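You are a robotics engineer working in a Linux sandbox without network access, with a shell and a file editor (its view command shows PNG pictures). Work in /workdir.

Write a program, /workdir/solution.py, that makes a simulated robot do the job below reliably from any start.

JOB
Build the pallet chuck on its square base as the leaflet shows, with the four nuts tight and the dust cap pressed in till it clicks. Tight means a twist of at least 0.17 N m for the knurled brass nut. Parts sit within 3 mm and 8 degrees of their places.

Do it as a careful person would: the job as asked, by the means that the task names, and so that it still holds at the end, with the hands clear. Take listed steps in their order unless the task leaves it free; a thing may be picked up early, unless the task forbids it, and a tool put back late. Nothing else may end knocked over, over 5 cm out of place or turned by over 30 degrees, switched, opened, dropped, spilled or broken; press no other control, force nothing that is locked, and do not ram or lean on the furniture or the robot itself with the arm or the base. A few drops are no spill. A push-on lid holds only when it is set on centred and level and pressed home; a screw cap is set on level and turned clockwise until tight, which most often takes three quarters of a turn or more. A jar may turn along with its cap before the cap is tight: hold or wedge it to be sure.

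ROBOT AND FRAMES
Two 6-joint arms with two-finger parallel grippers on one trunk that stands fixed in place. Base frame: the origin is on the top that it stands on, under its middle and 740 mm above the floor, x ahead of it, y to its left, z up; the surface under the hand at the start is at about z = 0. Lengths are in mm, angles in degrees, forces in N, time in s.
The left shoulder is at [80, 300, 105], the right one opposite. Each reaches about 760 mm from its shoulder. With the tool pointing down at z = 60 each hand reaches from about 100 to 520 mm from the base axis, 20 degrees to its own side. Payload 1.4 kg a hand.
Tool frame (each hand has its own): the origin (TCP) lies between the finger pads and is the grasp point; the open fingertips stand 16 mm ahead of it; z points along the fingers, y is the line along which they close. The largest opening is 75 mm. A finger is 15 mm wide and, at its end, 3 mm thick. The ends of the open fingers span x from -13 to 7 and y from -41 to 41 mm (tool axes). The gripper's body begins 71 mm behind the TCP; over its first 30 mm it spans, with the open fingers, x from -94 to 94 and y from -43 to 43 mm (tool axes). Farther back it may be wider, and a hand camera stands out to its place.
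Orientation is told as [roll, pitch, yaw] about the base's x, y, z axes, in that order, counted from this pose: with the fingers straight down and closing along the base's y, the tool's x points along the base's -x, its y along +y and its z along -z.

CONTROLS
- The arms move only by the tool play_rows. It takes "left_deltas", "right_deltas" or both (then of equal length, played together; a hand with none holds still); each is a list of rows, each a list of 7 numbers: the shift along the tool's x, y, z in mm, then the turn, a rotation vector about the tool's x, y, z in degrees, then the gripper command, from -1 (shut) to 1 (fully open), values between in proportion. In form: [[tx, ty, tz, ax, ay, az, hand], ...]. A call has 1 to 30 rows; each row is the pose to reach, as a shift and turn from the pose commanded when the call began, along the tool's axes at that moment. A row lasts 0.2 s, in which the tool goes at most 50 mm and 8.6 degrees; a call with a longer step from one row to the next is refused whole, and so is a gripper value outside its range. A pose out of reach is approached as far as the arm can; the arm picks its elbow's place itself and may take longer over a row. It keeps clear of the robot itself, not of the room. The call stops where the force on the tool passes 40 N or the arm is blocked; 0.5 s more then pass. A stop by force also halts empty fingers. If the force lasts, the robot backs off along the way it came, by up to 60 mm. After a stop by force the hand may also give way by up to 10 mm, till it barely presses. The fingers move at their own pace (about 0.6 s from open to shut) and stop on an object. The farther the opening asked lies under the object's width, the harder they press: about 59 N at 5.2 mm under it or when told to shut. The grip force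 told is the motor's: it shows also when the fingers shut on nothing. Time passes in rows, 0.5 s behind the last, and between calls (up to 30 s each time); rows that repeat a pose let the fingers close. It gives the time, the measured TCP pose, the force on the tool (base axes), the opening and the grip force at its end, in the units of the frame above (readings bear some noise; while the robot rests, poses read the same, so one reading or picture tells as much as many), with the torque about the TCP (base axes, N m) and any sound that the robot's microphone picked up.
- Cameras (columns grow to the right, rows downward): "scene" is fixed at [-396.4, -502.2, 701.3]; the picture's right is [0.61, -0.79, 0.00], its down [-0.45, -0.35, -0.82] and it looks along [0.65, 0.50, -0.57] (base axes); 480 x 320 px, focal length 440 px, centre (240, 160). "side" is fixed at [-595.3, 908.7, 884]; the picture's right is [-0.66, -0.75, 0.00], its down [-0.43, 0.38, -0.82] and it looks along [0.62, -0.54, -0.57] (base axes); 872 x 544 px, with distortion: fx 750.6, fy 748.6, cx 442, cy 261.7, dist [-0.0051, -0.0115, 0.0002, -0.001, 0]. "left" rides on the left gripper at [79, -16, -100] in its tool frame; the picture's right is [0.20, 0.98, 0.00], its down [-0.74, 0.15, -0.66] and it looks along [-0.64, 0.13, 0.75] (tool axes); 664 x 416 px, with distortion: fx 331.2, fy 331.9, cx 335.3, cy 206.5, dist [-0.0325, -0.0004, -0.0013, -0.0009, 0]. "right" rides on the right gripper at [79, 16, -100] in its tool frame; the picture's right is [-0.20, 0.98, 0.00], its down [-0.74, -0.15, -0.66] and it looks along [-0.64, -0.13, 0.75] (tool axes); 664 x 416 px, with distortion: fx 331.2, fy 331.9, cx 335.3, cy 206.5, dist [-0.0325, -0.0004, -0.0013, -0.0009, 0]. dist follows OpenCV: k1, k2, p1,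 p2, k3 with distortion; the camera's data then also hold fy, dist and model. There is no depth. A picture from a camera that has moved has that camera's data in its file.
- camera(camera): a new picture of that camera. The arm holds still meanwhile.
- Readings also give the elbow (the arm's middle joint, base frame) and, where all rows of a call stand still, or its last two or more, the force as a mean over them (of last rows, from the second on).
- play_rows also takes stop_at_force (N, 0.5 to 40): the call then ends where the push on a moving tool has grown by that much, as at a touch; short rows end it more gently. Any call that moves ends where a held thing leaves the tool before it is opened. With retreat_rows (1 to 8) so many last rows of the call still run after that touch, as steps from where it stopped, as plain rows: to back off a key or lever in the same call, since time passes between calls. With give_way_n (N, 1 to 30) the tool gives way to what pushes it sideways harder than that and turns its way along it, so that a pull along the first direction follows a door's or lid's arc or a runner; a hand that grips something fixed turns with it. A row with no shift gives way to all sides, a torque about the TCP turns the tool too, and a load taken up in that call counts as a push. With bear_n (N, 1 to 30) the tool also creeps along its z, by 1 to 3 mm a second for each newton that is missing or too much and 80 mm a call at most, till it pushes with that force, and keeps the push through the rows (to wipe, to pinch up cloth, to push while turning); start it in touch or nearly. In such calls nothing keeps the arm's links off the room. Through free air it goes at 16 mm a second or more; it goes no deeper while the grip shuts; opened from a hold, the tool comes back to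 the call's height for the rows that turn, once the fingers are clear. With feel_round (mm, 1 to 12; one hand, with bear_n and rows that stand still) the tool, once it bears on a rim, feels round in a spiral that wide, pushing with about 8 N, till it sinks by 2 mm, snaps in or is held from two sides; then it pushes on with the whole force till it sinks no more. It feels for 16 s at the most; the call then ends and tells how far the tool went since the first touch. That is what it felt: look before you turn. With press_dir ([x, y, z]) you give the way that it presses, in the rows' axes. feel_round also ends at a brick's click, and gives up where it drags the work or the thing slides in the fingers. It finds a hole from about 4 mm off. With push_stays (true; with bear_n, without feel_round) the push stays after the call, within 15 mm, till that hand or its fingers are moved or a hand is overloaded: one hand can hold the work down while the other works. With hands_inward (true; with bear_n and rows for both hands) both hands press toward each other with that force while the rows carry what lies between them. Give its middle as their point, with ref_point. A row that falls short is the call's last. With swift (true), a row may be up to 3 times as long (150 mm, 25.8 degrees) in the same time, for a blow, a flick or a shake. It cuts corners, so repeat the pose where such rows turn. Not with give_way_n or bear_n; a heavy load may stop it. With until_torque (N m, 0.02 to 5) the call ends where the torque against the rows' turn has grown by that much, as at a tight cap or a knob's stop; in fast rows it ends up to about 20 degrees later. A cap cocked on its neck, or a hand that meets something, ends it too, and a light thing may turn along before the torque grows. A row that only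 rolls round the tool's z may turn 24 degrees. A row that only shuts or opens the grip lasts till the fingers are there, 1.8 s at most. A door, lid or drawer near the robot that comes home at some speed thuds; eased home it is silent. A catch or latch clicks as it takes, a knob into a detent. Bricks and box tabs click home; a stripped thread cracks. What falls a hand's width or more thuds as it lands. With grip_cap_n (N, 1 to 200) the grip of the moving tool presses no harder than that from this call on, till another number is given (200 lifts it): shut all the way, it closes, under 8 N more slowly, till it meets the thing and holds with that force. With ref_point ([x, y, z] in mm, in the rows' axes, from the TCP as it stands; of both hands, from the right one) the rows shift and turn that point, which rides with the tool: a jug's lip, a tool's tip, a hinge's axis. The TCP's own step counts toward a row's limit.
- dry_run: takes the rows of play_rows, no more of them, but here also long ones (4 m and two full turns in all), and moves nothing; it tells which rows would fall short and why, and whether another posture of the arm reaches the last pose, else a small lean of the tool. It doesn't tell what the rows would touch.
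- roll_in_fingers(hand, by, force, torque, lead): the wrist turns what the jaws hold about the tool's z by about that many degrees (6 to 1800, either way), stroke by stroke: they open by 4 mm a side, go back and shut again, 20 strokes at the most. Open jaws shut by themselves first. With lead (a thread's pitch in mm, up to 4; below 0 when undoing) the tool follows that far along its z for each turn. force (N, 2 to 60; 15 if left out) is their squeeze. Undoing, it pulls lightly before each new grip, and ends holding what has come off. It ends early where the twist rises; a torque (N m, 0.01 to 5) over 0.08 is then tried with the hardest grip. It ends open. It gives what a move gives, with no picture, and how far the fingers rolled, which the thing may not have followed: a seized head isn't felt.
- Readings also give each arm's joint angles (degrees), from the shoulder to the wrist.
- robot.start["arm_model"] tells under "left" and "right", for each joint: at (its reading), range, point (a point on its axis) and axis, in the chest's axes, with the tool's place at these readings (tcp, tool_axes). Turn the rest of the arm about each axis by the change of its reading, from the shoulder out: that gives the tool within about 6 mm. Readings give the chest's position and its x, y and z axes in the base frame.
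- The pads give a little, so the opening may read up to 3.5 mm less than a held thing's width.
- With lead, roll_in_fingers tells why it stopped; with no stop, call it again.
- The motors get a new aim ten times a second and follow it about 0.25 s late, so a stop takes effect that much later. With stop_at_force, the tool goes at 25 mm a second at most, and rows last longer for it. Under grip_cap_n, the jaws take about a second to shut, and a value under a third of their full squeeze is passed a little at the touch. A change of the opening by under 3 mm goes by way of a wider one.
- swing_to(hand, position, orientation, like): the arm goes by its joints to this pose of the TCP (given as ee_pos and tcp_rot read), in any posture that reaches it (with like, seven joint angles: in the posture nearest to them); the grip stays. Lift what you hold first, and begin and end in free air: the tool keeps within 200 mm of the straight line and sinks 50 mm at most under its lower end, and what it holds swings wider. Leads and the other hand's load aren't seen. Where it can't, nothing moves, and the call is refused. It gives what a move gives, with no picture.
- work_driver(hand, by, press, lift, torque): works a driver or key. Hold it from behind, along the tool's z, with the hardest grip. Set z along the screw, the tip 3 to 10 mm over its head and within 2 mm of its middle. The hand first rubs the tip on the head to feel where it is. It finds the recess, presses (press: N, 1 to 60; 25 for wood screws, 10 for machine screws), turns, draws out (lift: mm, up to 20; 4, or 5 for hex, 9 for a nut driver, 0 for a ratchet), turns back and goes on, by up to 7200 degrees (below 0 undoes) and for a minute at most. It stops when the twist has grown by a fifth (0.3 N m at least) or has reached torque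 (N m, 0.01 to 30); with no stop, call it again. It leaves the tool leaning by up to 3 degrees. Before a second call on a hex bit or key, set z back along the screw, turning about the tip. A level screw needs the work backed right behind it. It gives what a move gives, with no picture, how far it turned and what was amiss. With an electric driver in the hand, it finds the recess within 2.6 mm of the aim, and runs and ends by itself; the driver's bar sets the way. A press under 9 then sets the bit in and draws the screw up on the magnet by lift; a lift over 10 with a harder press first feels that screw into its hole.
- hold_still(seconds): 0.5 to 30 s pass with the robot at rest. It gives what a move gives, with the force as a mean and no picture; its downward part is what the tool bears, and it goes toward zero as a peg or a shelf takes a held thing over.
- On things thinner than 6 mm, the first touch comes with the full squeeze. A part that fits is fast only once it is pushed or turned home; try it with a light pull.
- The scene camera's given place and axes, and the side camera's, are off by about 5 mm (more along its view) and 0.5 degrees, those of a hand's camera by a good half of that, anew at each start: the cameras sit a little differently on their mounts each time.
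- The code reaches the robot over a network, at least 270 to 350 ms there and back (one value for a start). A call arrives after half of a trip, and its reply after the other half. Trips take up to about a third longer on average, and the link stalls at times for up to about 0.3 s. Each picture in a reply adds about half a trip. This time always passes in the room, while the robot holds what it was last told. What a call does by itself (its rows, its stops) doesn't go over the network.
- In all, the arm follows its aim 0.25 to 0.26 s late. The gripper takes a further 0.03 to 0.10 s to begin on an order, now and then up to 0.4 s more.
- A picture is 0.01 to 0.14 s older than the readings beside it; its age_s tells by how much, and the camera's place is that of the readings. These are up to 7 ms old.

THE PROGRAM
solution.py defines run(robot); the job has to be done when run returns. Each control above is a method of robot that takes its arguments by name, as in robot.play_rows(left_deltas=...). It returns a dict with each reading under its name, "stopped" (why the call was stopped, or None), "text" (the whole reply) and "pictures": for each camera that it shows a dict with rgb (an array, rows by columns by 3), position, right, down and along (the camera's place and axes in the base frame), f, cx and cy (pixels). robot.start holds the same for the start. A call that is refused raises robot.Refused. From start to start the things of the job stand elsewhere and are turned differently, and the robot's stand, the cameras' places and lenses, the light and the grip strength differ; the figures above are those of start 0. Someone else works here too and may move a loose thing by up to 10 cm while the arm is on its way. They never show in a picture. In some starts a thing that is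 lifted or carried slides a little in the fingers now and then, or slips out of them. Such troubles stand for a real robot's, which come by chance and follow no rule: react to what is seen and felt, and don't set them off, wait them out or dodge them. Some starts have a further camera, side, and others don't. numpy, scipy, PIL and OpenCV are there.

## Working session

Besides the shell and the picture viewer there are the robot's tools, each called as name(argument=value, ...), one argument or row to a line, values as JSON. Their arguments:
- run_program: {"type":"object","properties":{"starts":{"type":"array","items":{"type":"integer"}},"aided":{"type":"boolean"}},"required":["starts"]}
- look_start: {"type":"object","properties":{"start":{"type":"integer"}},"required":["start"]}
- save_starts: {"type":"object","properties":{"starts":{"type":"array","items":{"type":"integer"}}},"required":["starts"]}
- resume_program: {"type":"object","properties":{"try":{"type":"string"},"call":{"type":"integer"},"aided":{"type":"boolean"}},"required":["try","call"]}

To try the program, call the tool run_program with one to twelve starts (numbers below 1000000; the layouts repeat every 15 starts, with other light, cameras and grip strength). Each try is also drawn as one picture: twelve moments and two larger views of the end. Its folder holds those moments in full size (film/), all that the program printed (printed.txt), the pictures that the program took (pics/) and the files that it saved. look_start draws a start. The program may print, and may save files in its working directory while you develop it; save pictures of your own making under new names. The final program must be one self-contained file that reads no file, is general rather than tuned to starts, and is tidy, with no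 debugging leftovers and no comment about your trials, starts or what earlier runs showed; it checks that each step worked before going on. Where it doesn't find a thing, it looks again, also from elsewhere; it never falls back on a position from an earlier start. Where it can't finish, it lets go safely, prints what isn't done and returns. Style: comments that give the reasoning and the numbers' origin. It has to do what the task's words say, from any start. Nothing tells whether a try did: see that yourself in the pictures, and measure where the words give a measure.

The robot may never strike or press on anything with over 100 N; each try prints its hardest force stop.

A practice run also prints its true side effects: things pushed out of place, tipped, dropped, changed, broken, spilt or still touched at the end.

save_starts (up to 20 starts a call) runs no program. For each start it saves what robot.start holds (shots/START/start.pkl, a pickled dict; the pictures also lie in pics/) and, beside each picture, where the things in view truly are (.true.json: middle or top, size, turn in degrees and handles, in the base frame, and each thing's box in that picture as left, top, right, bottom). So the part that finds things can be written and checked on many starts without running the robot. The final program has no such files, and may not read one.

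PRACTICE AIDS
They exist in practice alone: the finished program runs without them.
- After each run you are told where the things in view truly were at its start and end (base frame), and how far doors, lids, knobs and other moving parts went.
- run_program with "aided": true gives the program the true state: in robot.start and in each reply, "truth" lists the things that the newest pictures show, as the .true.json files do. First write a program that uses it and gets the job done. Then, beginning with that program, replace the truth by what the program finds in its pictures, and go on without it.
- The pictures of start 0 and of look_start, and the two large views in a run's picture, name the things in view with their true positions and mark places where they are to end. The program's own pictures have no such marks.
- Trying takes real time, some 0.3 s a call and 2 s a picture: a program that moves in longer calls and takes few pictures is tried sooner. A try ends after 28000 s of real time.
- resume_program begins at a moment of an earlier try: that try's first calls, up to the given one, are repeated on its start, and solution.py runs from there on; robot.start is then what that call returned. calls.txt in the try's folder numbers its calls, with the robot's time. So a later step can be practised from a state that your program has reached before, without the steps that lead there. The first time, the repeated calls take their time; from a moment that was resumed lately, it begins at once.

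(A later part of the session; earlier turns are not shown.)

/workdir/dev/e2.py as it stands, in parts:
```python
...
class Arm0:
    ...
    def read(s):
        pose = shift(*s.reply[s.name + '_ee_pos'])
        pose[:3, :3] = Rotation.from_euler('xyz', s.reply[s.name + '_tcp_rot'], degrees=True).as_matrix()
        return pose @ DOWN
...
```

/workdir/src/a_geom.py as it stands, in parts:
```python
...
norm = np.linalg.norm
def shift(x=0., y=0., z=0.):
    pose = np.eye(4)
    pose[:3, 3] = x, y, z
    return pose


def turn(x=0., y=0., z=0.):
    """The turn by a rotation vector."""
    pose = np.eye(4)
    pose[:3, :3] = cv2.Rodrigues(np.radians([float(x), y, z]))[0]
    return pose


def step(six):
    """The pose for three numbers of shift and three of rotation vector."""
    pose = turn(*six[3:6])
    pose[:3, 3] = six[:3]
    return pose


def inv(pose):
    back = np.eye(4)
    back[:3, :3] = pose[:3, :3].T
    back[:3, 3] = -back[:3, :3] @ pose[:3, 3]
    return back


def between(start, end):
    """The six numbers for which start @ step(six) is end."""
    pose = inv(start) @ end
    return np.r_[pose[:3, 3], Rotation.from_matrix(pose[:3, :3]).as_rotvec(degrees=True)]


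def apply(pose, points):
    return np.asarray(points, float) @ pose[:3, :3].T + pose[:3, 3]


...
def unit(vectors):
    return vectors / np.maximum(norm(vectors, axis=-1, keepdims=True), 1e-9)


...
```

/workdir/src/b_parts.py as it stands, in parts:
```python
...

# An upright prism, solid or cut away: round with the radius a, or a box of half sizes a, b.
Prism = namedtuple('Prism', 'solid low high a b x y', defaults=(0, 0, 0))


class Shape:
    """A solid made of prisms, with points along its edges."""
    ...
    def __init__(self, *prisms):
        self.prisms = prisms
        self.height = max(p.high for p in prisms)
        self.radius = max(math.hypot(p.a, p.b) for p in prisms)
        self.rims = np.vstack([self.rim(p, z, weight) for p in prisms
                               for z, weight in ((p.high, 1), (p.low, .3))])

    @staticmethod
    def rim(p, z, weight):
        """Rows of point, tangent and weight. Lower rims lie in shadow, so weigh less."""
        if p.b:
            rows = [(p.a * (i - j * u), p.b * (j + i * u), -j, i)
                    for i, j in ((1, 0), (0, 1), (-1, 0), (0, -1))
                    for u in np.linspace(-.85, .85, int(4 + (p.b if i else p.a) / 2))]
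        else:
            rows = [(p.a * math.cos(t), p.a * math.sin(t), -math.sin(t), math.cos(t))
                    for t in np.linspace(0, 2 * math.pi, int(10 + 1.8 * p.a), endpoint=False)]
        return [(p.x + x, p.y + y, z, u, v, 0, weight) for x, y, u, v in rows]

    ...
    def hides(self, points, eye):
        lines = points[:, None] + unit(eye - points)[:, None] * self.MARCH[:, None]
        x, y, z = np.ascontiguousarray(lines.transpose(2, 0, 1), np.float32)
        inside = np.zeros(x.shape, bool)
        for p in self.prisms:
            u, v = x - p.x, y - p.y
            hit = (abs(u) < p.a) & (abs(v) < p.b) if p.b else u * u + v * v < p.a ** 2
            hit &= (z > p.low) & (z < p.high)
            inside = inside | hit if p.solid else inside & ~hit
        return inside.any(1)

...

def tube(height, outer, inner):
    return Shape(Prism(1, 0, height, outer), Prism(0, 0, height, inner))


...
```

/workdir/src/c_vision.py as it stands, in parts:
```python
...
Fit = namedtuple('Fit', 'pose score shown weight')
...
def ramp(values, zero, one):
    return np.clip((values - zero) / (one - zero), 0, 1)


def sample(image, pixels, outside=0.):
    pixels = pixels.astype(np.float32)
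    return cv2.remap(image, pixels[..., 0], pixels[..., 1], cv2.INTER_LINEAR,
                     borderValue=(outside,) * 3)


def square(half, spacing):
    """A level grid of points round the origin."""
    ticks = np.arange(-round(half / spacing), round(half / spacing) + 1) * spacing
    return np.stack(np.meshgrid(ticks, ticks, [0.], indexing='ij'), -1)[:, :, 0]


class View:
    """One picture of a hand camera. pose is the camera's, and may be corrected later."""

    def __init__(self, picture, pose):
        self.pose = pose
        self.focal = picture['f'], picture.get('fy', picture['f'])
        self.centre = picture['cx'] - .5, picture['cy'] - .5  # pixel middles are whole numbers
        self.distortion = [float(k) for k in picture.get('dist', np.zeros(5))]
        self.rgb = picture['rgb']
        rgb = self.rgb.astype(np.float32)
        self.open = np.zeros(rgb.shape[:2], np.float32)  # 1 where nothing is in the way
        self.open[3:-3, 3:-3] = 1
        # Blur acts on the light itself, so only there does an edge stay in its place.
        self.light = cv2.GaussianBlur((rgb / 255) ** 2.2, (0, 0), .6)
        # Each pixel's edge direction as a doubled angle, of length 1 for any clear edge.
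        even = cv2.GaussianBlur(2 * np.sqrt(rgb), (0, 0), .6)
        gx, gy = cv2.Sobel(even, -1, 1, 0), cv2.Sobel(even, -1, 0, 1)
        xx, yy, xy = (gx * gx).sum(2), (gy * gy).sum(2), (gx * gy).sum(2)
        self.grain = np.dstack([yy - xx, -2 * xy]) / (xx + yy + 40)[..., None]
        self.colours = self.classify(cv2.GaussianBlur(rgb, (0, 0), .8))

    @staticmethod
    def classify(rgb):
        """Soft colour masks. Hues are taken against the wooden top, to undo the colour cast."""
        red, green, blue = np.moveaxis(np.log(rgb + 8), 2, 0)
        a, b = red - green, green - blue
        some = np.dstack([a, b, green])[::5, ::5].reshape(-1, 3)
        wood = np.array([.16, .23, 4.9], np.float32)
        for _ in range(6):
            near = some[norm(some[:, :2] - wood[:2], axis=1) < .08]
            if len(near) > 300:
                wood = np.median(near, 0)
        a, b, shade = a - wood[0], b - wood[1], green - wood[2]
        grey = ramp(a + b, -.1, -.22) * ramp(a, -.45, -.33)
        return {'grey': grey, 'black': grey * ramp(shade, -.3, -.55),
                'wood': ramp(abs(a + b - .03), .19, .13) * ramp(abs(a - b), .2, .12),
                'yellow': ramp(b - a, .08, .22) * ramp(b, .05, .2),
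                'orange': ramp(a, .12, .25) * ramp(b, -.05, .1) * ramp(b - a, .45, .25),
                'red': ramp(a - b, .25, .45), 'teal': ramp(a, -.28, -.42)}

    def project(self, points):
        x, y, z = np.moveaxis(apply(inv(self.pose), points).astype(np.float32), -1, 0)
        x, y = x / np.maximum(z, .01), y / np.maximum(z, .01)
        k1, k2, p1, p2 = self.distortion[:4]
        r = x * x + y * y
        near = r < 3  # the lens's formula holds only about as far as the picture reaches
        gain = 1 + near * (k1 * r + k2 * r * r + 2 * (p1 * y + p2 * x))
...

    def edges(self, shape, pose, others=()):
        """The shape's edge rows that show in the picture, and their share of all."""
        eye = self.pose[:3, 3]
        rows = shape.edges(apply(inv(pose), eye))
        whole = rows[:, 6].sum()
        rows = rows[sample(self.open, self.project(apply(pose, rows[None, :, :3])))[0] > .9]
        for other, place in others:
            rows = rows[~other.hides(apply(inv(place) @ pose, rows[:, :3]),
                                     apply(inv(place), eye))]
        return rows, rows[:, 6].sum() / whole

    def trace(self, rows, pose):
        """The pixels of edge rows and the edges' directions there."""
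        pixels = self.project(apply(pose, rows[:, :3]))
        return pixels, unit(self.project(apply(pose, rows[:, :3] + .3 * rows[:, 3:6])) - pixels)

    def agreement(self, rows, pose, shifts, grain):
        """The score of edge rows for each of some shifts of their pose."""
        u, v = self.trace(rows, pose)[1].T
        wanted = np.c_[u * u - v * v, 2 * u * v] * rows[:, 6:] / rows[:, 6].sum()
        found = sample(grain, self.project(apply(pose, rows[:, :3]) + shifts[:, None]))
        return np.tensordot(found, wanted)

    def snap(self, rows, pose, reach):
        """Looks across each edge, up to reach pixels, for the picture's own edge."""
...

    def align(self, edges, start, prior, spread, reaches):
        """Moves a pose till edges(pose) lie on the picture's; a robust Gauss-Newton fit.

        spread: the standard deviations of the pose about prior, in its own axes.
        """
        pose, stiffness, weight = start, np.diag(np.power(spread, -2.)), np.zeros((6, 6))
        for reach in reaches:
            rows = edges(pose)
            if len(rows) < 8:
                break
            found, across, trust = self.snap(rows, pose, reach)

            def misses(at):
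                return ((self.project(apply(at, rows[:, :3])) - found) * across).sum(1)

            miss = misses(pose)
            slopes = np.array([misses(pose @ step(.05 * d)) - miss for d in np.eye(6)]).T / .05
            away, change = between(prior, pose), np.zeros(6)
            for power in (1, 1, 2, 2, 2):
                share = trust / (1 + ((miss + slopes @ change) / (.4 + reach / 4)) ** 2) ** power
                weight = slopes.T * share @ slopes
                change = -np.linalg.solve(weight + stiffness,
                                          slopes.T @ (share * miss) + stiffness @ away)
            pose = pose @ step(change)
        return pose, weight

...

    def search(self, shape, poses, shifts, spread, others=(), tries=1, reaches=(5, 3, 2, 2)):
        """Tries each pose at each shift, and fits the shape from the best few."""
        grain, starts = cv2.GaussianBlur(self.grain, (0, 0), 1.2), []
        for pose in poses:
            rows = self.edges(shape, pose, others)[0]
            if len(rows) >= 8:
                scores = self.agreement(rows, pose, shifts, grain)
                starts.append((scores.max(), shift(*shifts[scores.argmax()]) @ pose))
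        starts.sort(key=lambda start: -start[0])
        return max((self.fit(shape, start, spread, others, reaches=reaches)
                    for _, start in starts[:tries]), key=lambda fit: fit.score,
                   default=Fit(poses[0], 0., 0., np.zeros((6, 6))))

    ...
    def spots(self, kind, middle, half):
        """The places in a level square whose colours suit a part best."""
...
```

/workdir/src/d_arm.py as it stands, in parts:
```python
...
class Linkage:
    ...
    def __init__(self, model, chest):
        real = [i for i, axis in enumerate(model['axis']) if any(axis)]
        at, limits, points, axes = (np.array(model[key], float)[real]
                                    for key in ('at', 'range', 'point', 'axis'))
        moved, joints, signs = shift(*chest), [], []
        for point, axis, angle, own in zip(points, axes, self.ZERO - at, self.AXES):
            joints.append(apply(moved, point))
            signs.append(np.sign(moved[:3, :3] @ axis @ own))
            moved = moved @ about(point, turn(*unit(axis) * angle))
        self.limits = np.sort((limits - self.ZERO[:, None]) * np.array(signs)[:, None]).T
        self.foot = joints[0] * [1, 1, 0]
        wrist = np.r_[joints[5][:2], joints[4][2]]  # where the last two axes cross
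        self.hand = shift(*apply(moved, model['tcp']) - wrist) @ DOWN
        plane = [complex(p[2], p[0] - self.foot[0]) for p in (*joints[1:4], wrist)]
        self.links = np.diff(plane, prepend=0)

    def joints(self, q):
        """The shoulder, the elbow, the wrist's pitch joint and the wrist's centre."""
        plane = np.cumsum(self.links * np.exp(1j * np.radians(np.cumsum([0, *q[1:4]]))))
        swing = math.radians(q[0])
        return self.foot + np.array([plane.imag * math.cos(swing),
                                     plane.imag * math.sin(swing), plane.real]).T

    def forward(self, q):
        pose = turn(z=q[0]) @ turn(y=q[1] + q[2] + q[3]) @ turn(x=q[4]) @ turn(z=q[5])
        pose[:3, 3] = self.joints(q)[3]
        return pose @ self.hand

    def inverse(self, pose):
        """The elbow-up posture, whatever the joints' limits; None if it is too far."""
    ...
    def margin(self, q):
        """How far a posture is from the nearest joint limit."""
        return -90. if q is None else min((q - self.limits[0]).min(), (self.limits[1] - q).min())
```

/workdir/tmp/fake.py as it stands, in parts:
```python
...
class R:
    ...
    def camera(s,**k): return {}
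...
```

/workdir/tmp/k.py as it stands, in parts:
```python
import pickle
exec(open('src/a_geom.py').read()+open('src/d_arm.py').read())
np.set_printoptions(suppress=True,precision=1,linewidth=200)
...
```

```bash
cd /workdir && python - <<'E'
s=open('src/b_parts.py').read()
s=s.replace("""# An upright prism, solid or cut away: round with the radius a, or a box of half sizes a, b.
Prism = namedtuple('Prism', 'solid low high a b x y', defaults=(0, 0, 0))""","""# An upright prism, solid or cut away: round with the radius a, or a box of half sizes a, b.
# A bevel sets the upper rim back into the material.
Prism = namedtuple('Prism', 'solid low high a b x y bevel', defaults=(0, 0, 0, 0))""")
s=s.replace("""        self.rims = np.vstack([self.rim(p, z, weight) for p in prisms
                               for z, weight in ((p.high, 1), (p.low, .3))])

    @staticmethod
    def rim(p, z, weight):
        \"\"\"Rows of point, tangent and weight. Lower rims lie in shadow, so weigh less.\"\"\"
        if p.b:
            rows = [(p.a * (i - j * u), p.b * (j + i * u), -j, i)
                    for i, j in ((1, 0), (0, 1), (-1, 0), (0, -1))
                    for u in np.linspace(-.85, .85, int(4 + (p.b if i else p.a) / 2))]
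        else:
            rows = [(p.a * math.cos(t), p.a * math.sin(t), -math.sin(t), math.cos(t))
                    for t in np.linspace(0, 2 * math.pi, int(10 + 1.8 * p.a), endpoint=False)]
""","""        # Lower rims lie in shadow, so they weigh less.
        self.rims = np.vstack([self.rim(p, p.high, -p.bevel if p.solid else p.bevel, 1)
                               + self.rim(p, p.low, 0, .3) for p in prisms])

    @staticmethod
    def rim(p, z, wider, weight):
        \"\"\"Rows of point, tangent and weight round a prism.\"\"\"
        a, b = p.a + wider, p.b + wider
        if p.b:
            rows = [(a * (i - j * u), b * (j + i * u), -j, i)
                    for i, j in ((1, 0), (0, 1), (-1, 0), (0, -1))
                    for u in np.linspace(-.85, .85, int(4 + (b if i else a) / 2))]
        else:
            rows = [(a * math.cos(t), a * math.sin(t), -math.sin(t), math.cos(t))
                    for t in np.linspace(0, 2 * math.pi, int(10 + 1.8 * a), endpoint=False)]
""")
s=s[:s.index("def tube(")]+'''class Stack(list):
    """Several (shape, pose) that act as one shape."""

    def edges(self, eye):
        rows = []
        for shape, pose in self:
            own = shape.edges(apply(inv(pose), eye))
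            rows.append(np.c_[apply(pose, own[:, :3]), own[:, 3:6] @ pose[:3, :3].T, own[:, 6]])
        rows = np.vstack(rows)
        return rows[~self.hides(rows[:, :3], eye)]

    def hides(self, points, eye):
        hidden = np.zeros(len(points), bool)
        for shape, pose in self:
            hidden |= shape.hides(apply(inv(pose), points), apply(inv(pose), eye))
        return hidden

    def distance(self, points):
        return np.min([shape.distance(apply(inv(pose), points)) for shape, pose in self], 0)


def tube(height, outer, inner, bevel=0.):
    return Shape(Prism(1, 0, height, outer, bevel=bevel), Prism(0, 0, height, inner, bevel=bevel))


# All sizes were measured in close views of the parts. A part's frame is under its middle.
POCKETS = [apply(turn(z=60 * i), (22, 0, 0))[:2] for i in range(6)]
STUDS = [(52, 52), (-52, -52), (52, -52), (-52, 52)]  # crosswise, as nuts are tightened
SLOTS = [(10.4, 6.4, 45, 0), (10.4, 6.4, -45, 0), (6.4, 10.4, 0, 45), (6.4, 10.4, 0, -45)]

# period: the turn after which a part looks the same (0 if it is round). rests: the height
# at which it is laid out. bands: level rings (height, inner and outer radius) with the
# colour that shows there, or with '-' the colour that does not.
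Kind = namedtuple('Kind', 'name count period rests shape bands')
BASE = Kind('base', 1, 180, 0,
            Shape(Prism(1, 2.4, 22, 65, 65, bevel=.3), Prism(1, 22, 32, 33.45),
                  *(Prism(0, 8, 32, 6.67, 0, *xy) for xy in POCKETS),
                  *(Prism(1, 22, 81.2, 3, 0, *xy, 1) for xy in STUDS)),
            ((32, 0, 30, 'grey'), (22, 42, 60, 'black'), (32, 0, 12, '-black')))
SEAL = Kind('seal', 1, 0, 12, tube(4, 48.9, 34.6), ((4, 37, 47, 'red'), (4, 15, 27, '-red')))
SPRING = Kind('spring', 6, 0, 0, tube(25, 6, 3.9),
              ((23, 0, 5, 'yellow'), (3, 0, 5, 'yellow'), (12, 10, 18, 'wood')))
BARREL = Kind('barrel', 1, 0, 0,
              Shape(Prism(1, 1.5, 34, 49, bevel=.25), Prism(0, 1.5, 32.5, 34.45)),
              ((34, 37, 47, 'grey'), (34, 52, 60, 'wood')))
PISTON = Kind('piston', 1, 0, 0,
              Shape(Prism(1, 1, 8.7, 33.5, bevel=.6), Prism(1, 9.3, 24.7, 14, bevel=.35),
                    Prism(0, 9.3, 24.5, 9, bevel=.4)),
              ((9, 18, 31, 'grey'), (9, 38, 46, 'wood')))
CAGE = Kind('ball cage', 1, 0, 0, tube(17.8, 20, 14.8, .25),
            ((17, 15, 19, 'yellow'), (3, 15, 19, 'yellow'), (9, 26, 32, 'wood')))
COVER = Kind('cover', 1, 90, 0,
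             Shape(Prism(1, 0, 10, 65, 65), Prism(1, 10, 24.8, 29, bevel=.3),
                   Prism(0, 0, 24.3, 21.2, bevel=.7),
                   *(Prism(0, 0, 10, 3.6, 0, *xy) for xy in STUDS),
                   *(Prism(0, 3, 10, *slot) for slot in SLOTS)),
             ((10, 42, 62, 'teal'), (25, 22, 28, '-teal'), (10, 80, 95, 'wood')))
NUT = Kind('nut', 4, 0, 0, tube(14, 11, 3.5, .4),
           ((10, 4, 10, 'yellow'), (2, 4, 10, 'yellow'), (7, 17, 23, 'wood')))
KEY = Kind('key block', 4, 180, 0, Shape(Prism(1, .5, 26.6, 9.9, 5.9, bevel=.5)),
           ((27, 0, 5, 'grey'), (27, 14, 22, 'wood')))
CAP = Kind('dust cap', 1, 0, 0,
           Shape(Prism(1, 8, 9.7, 24.7), Prism(1, 9.7, 24.7, 10.9, bevel=.5)),
           ((10, 0, 22, 'orange'), (10, 30, 36, 'wood')))
KINDS = (BASE, COVER, SEAL, BARREL, PISTON, CAP, CAGE, NUT, SPRING, KEY)  # large to small


'''
s=s.replace("""            hit &= (z > p.low) & (z < p.high)
            inside = inside | hit if p.solid else inside & ~hit""","""            hit &= z > p.low
            inside = inside | hit & (z < p.high) if p.solid else inside & ~hit""")
s=s.replace("# An upright prism, solid or cut away: round with the radius a, or a box of half sizes a, b.\n# A bevel sets the upper rim back into the material.","# An upright prism, solid or cut in from above: round with the radius a, or a box of half\n# sizes a and b. A bevel sets the upper rim back into the material.")
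open('src/b_parts.py','w').write(s)

s=open('src/c_vision.py').read()
s=s.replace('''    """One picture of a hand camera. pose is the camera's, and may be corrected later."""

    def __init__(self, picture, pose):
        self.pose = pose
''','''    """One picture of a hand camera. pose is the camera's, and may be corrected later."""

    def __init__(self, picture, pose, wood=None):
        self.pose = pose
''')
s=s.replace('''        self.colours = self.classify(cv2.GaussianBlur(rgb, (0, 0), .8))
''','''        red, green, blue = np.moveaxis(np.log(cv2.GaussianBlur(rgb, (0, 0), .8) + 8), 2, 0)
        tints = np.dstack([red - green, green - blue, green])
        self.wood = self.find_wood(tints, wood)
        self.colours = self.classify(*np.moveaxis(tints - self.wood, 2, 0))
''')
a=s.index("    @staticmethod\n    def classify");b=s.index("        grey = ramp(a + b")
s=s[:a]+'''    @staticmethod
    def find_wood(tints, known):
        """The wooden top's tint: the commonest one near light brown. It tells the colour
        cast, which stays for a camera, and the exposure, which doesn't."""
        tints = tints[::5, ::5].reshape(-1, 3)
        wood = np.float32([.18, .27, 4.9] if known is None else known).copy()
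        for _ in range(8):
            near = tints[norm(tints[:, :2] - wood[:2], axis=1) < .07]
            if len(near) > 50:
                free = slice(0 if known is None else 2, 3)
                wood[free] = np.median(near, 0)[free]
        return wood

    @staticmethod
    def classify(a, b, shade):
        """Soft colour masks from log(red / green), log(green / blue) and log(green),
        each counted from the wood's."""
'''+s[b:]
a=s.index("    def edges(self, shape, pose");b=s.index("    def trace")
s=s[:a]+'''    def edges(self, shape, pose, others=()):
        """The shape's edge rows that show in the picture, and their share of all.
        others are the (shape, pose) of what may hide them."""
        eye = self.pose[:3, 3]
        rows = shape.edges(apply(inv(pose), eye))
        points = apply(pose, rows[:, :3])
        shown = sample(self.open, self.project(points[None]))[0] > .9
        shown &= ~Stack(others).hides(points, eye)
        return rows[shown], np.average(shown, weights=rows[:, 6])

'''+s[b:]
a=s.index("    def align(");b=s.index("    def search(")
s=s[:a]+'''    def align(self, rows, pose, prior, spread, reaches):
        """Moves a pose till its edge rows lie on the picture's; a robust Gauss-Newton fit.
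        spread: the standard deviations of the pose about prior, in its own axes."""
        stiffness = np.diag(np.power(spread, -2.))
        for reach in reaches:
            found, across, trust = self.snap(rows, pose, reach)
            tried = np.array([apply(pose @ step(six), rows[:, :3]) for six in .05 * np.eye(7, 6)])
            *moved, miss = ((self.project(tried) - found) * across).sum(2)
            slopes = (moved - miss).T / .05
            away, change = between(prior, pose), np.zeros(6)
            for power in (1, 1, 2, 2, 2):
                share = trust / (1 + ((miss + slopes @ change) / (.4 + reach / 4)) ** 2) ** power
                weight = slopes.T * share @ slopes
                change = -np.linalg.solve(weight + stiffness,
                                          slopes.T @ (share * miss) + stiffness @ away)
            pose = pose @ step(change)
        return pose, weight

    def fit(self, shape, prior, spread, others=(), start=None, reaches=(4, 3, 2, 2)):
        pose = prior if start is None else start
        rows, shown = self.edges(shape, pose, others)
        if len(rows) < 8:
            return Fit(pose, 0., 0., np.zeros((6, 6)))
        pose, weight = self.align(rows, pose, prior, spread, reaches)
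        return Fit(pose, self.agreement(rows, pose, np.zeros((1, 3)), self.grain)[0],
                   shown, weight)

'''+s[b:]
s=s.replace("tries=1, reaches=(5, 3, 2, 2))","tries=1, reaches=(3, 2, 2))")
s=s.replace('''        grain, starts = cv2.GaussianBlur(self.grain, (0, 0), 1.2), []
''','''        grain, starts = cv2.GaussianBlur(self.grain, (0, 0), 1.2), []
        shifts = shifts.reshape(-1, 3)
''')
s=s.rstrip()+'''

    def locate(self, kind, spot, others=()):
        """The best fit of a part that stands near a spot, at any heading."""
        far = norm(spot - self.pose[:3, 3])
        headings = range(0, kind.period or 1, 15 if kind is KEY else 6)
        return self.search(kind.shape, [shift(*spot) @ turn(z=yaw) for yaw in headings],
                           square(5 + kind.shape.radius / 8, min(1.25, far / 250)),
                           (5, 5, .7 + far / 200, .4, .4, 8), others, tries=2)

    def detect(self, kind):
        """Every (merit, fit) of what looks like a part of this kind on the top."""
        found = []
        middle = np.r_[self.pose[:2, 3] + 170 * unit(self.pose[:2, 2]), kind.rests]
        for spot, likeness in self.spots(kind, middle, 350):
            if norm(spot - self.pose[:3, 3]) < 560:  # a spring is 7 pixels wide there
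                fit = self.locate(kind, spot)
                if fit.score > .4 and fit.shown > .4:
                    found.append((fit.score * min(1, likeness + .3), fit))
        return found


'''
open('src/c_vision.py','w').write(s)

s=open('src/d_arm.py').read()
s=s.replace("        self.foot = joints[0] * [1, 1, 0]\n","        self.limits[0, 2] = -62  # the elbow is straight, and so of no use, at -76\n        self.foot = joints[0] * [1, 1, 0]\n")
s=s.rstrip()+'''


class Flaws:
    """How an arm truly lies, given its motors' posture. Its numbers are fitted to pictures."""
    # Usual value and spread of: the six joints' zeros, the sag of the four joints that bear
    # weight, the swing's backlash, the foot's shift and tilt, the fingertips' shift, and
    # the camera's turn about them.
    USUAL, SPREAD = np.array(
        [(0, .5), (0, .8), (0, 1), (0, 3), (0, 2), (0, 3), (.3, .3), (.25, .4), (.6, .5), (.75, .4),
         (.1, .05), (0, 1.5), (0, 1.5), (1, 1.5), (0, .25), (-.65, .35),
         (0, .6), (0, .6), (-.7, 1), (0, .3), (0, .3), (0, .3)]).T

    def __init__(self, linkage, home, numbers):
        self.linkage, self.home, self.numbers = linkage, home, numbers
        self.zeros, self.sags, self.backlash, foot, tilt, tips, camera = np.split(
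            numbers, [6, 10, 11, 14, 16, 19])
        self.foot, self.tips, self.camera = turn(*tilt), shift(*tips), turn(*camera)
        # The reading of the TCP's place is right in the home posture.
        off = linkage.forward(home) - self.tool(home)
        self.foot = shift(*off[:3, 3] + foot) @ self.foot

    def changed(self, change):
        return Flaws(self.linkage, self.home, self.numbers + change)

    def bends(self, q):
        """By how much each joint is off: sag goes with the level lever of what it bears."""
        upper, fore, hand = np.radians(np.cumsum(q[1:4]))
        wrist = .2 * math.cos(math.radians(q[5])) - math.sin(hand)
        elbow = math.cos(fore - .24) + .3 * wrist
        levers = .9 * math.sin(upper) + .55 * elbow, elbow, wrist, -math.sin(
            math.radians(q[4])) - .2 * math.sin(math.radians(q[5]))
        return self.zeros + np.r_[0, self.sags * levers, 0]

    def tool(self, q, slack=0.):
        """slack, from -1 to 1, is where the swing's motor stands in its backlash."""
        q = q + self.bends(q)
        q[:1] -= slack * self.backlash
        return self.foot @ self.linkage.forward(q) @ self.tips

    def posture(self, tool):
        """The motors' posture for a true pose of the tool, or None if it is out of reach."""
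        true = self.linkage.inverse(inv(self.foot) @ tool @ inv(self.tips))
        if true is None:
            return None
        q = true - self.bends(true - self.bends(true))
        return q if self.linkage.margin(q) > 1 else None


'''
open('src/d_arm.py','w').write(s)
E
cat > tmp/n1.py <<'E'
exec(open('tmp/m3.py').read().split("if __name__")[0])
A=pickle.load(open('tmp/dets.pkl','rb'))
cams=A[7][0];c=cams[0];x=np.zeros(22);x[6:10]=1;F=Flaws(c.L,c.q,x)
for i in (0,3,6,9,11,12,14,16): print(cams[i].q.round(),cams[i].lever[:4],F.bends(cams[i].q)[1:5])
E
python tmp/n1.py
```

```text
[30. -5. 10. -5. -0. -0.] [ 0.46  0.97 -0.1  -0.  ] [0.5  1.05 0.2  0.  ]
[48.  1.  3. -5. -0. 52.] [ 0.56  0.98 -0.06  0.17] [ 0.58  1.02  0.13 -0.15]
[  7.  16. -13.  -5.  -0.  92.] [0.8  1.   0.04 0.22] [ 0.79  0.99  0.03 -0.19]
[-28.   6.  -1.  -5.   0. -91.] [ 0.64  1.    0.   -0.22] [ 0.63  0.99 -0.    0.2 ]
[-58.  35. -39.  -5.  10.  -4.] [ 1.05  0.98  0.06 -0.2 ] [ 1.1   1.06  0.36 -0.17]
[-49.  34. -39.  -6. -10. -18.] [1.04 0.98 0.1  0.11] [1.09 1.06 0.38 0.24]
[-57.  35. -39.  -5.  -0.  -0.] [1.04 0.98 0.08 0.  ] [1.1  1.06 0.38 0.  ]
[-56.  34. -39.  -6. -10.   4.] [1.04 0.98 0.09 0.19] [1.09 1.06 0.38 0.17]
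```

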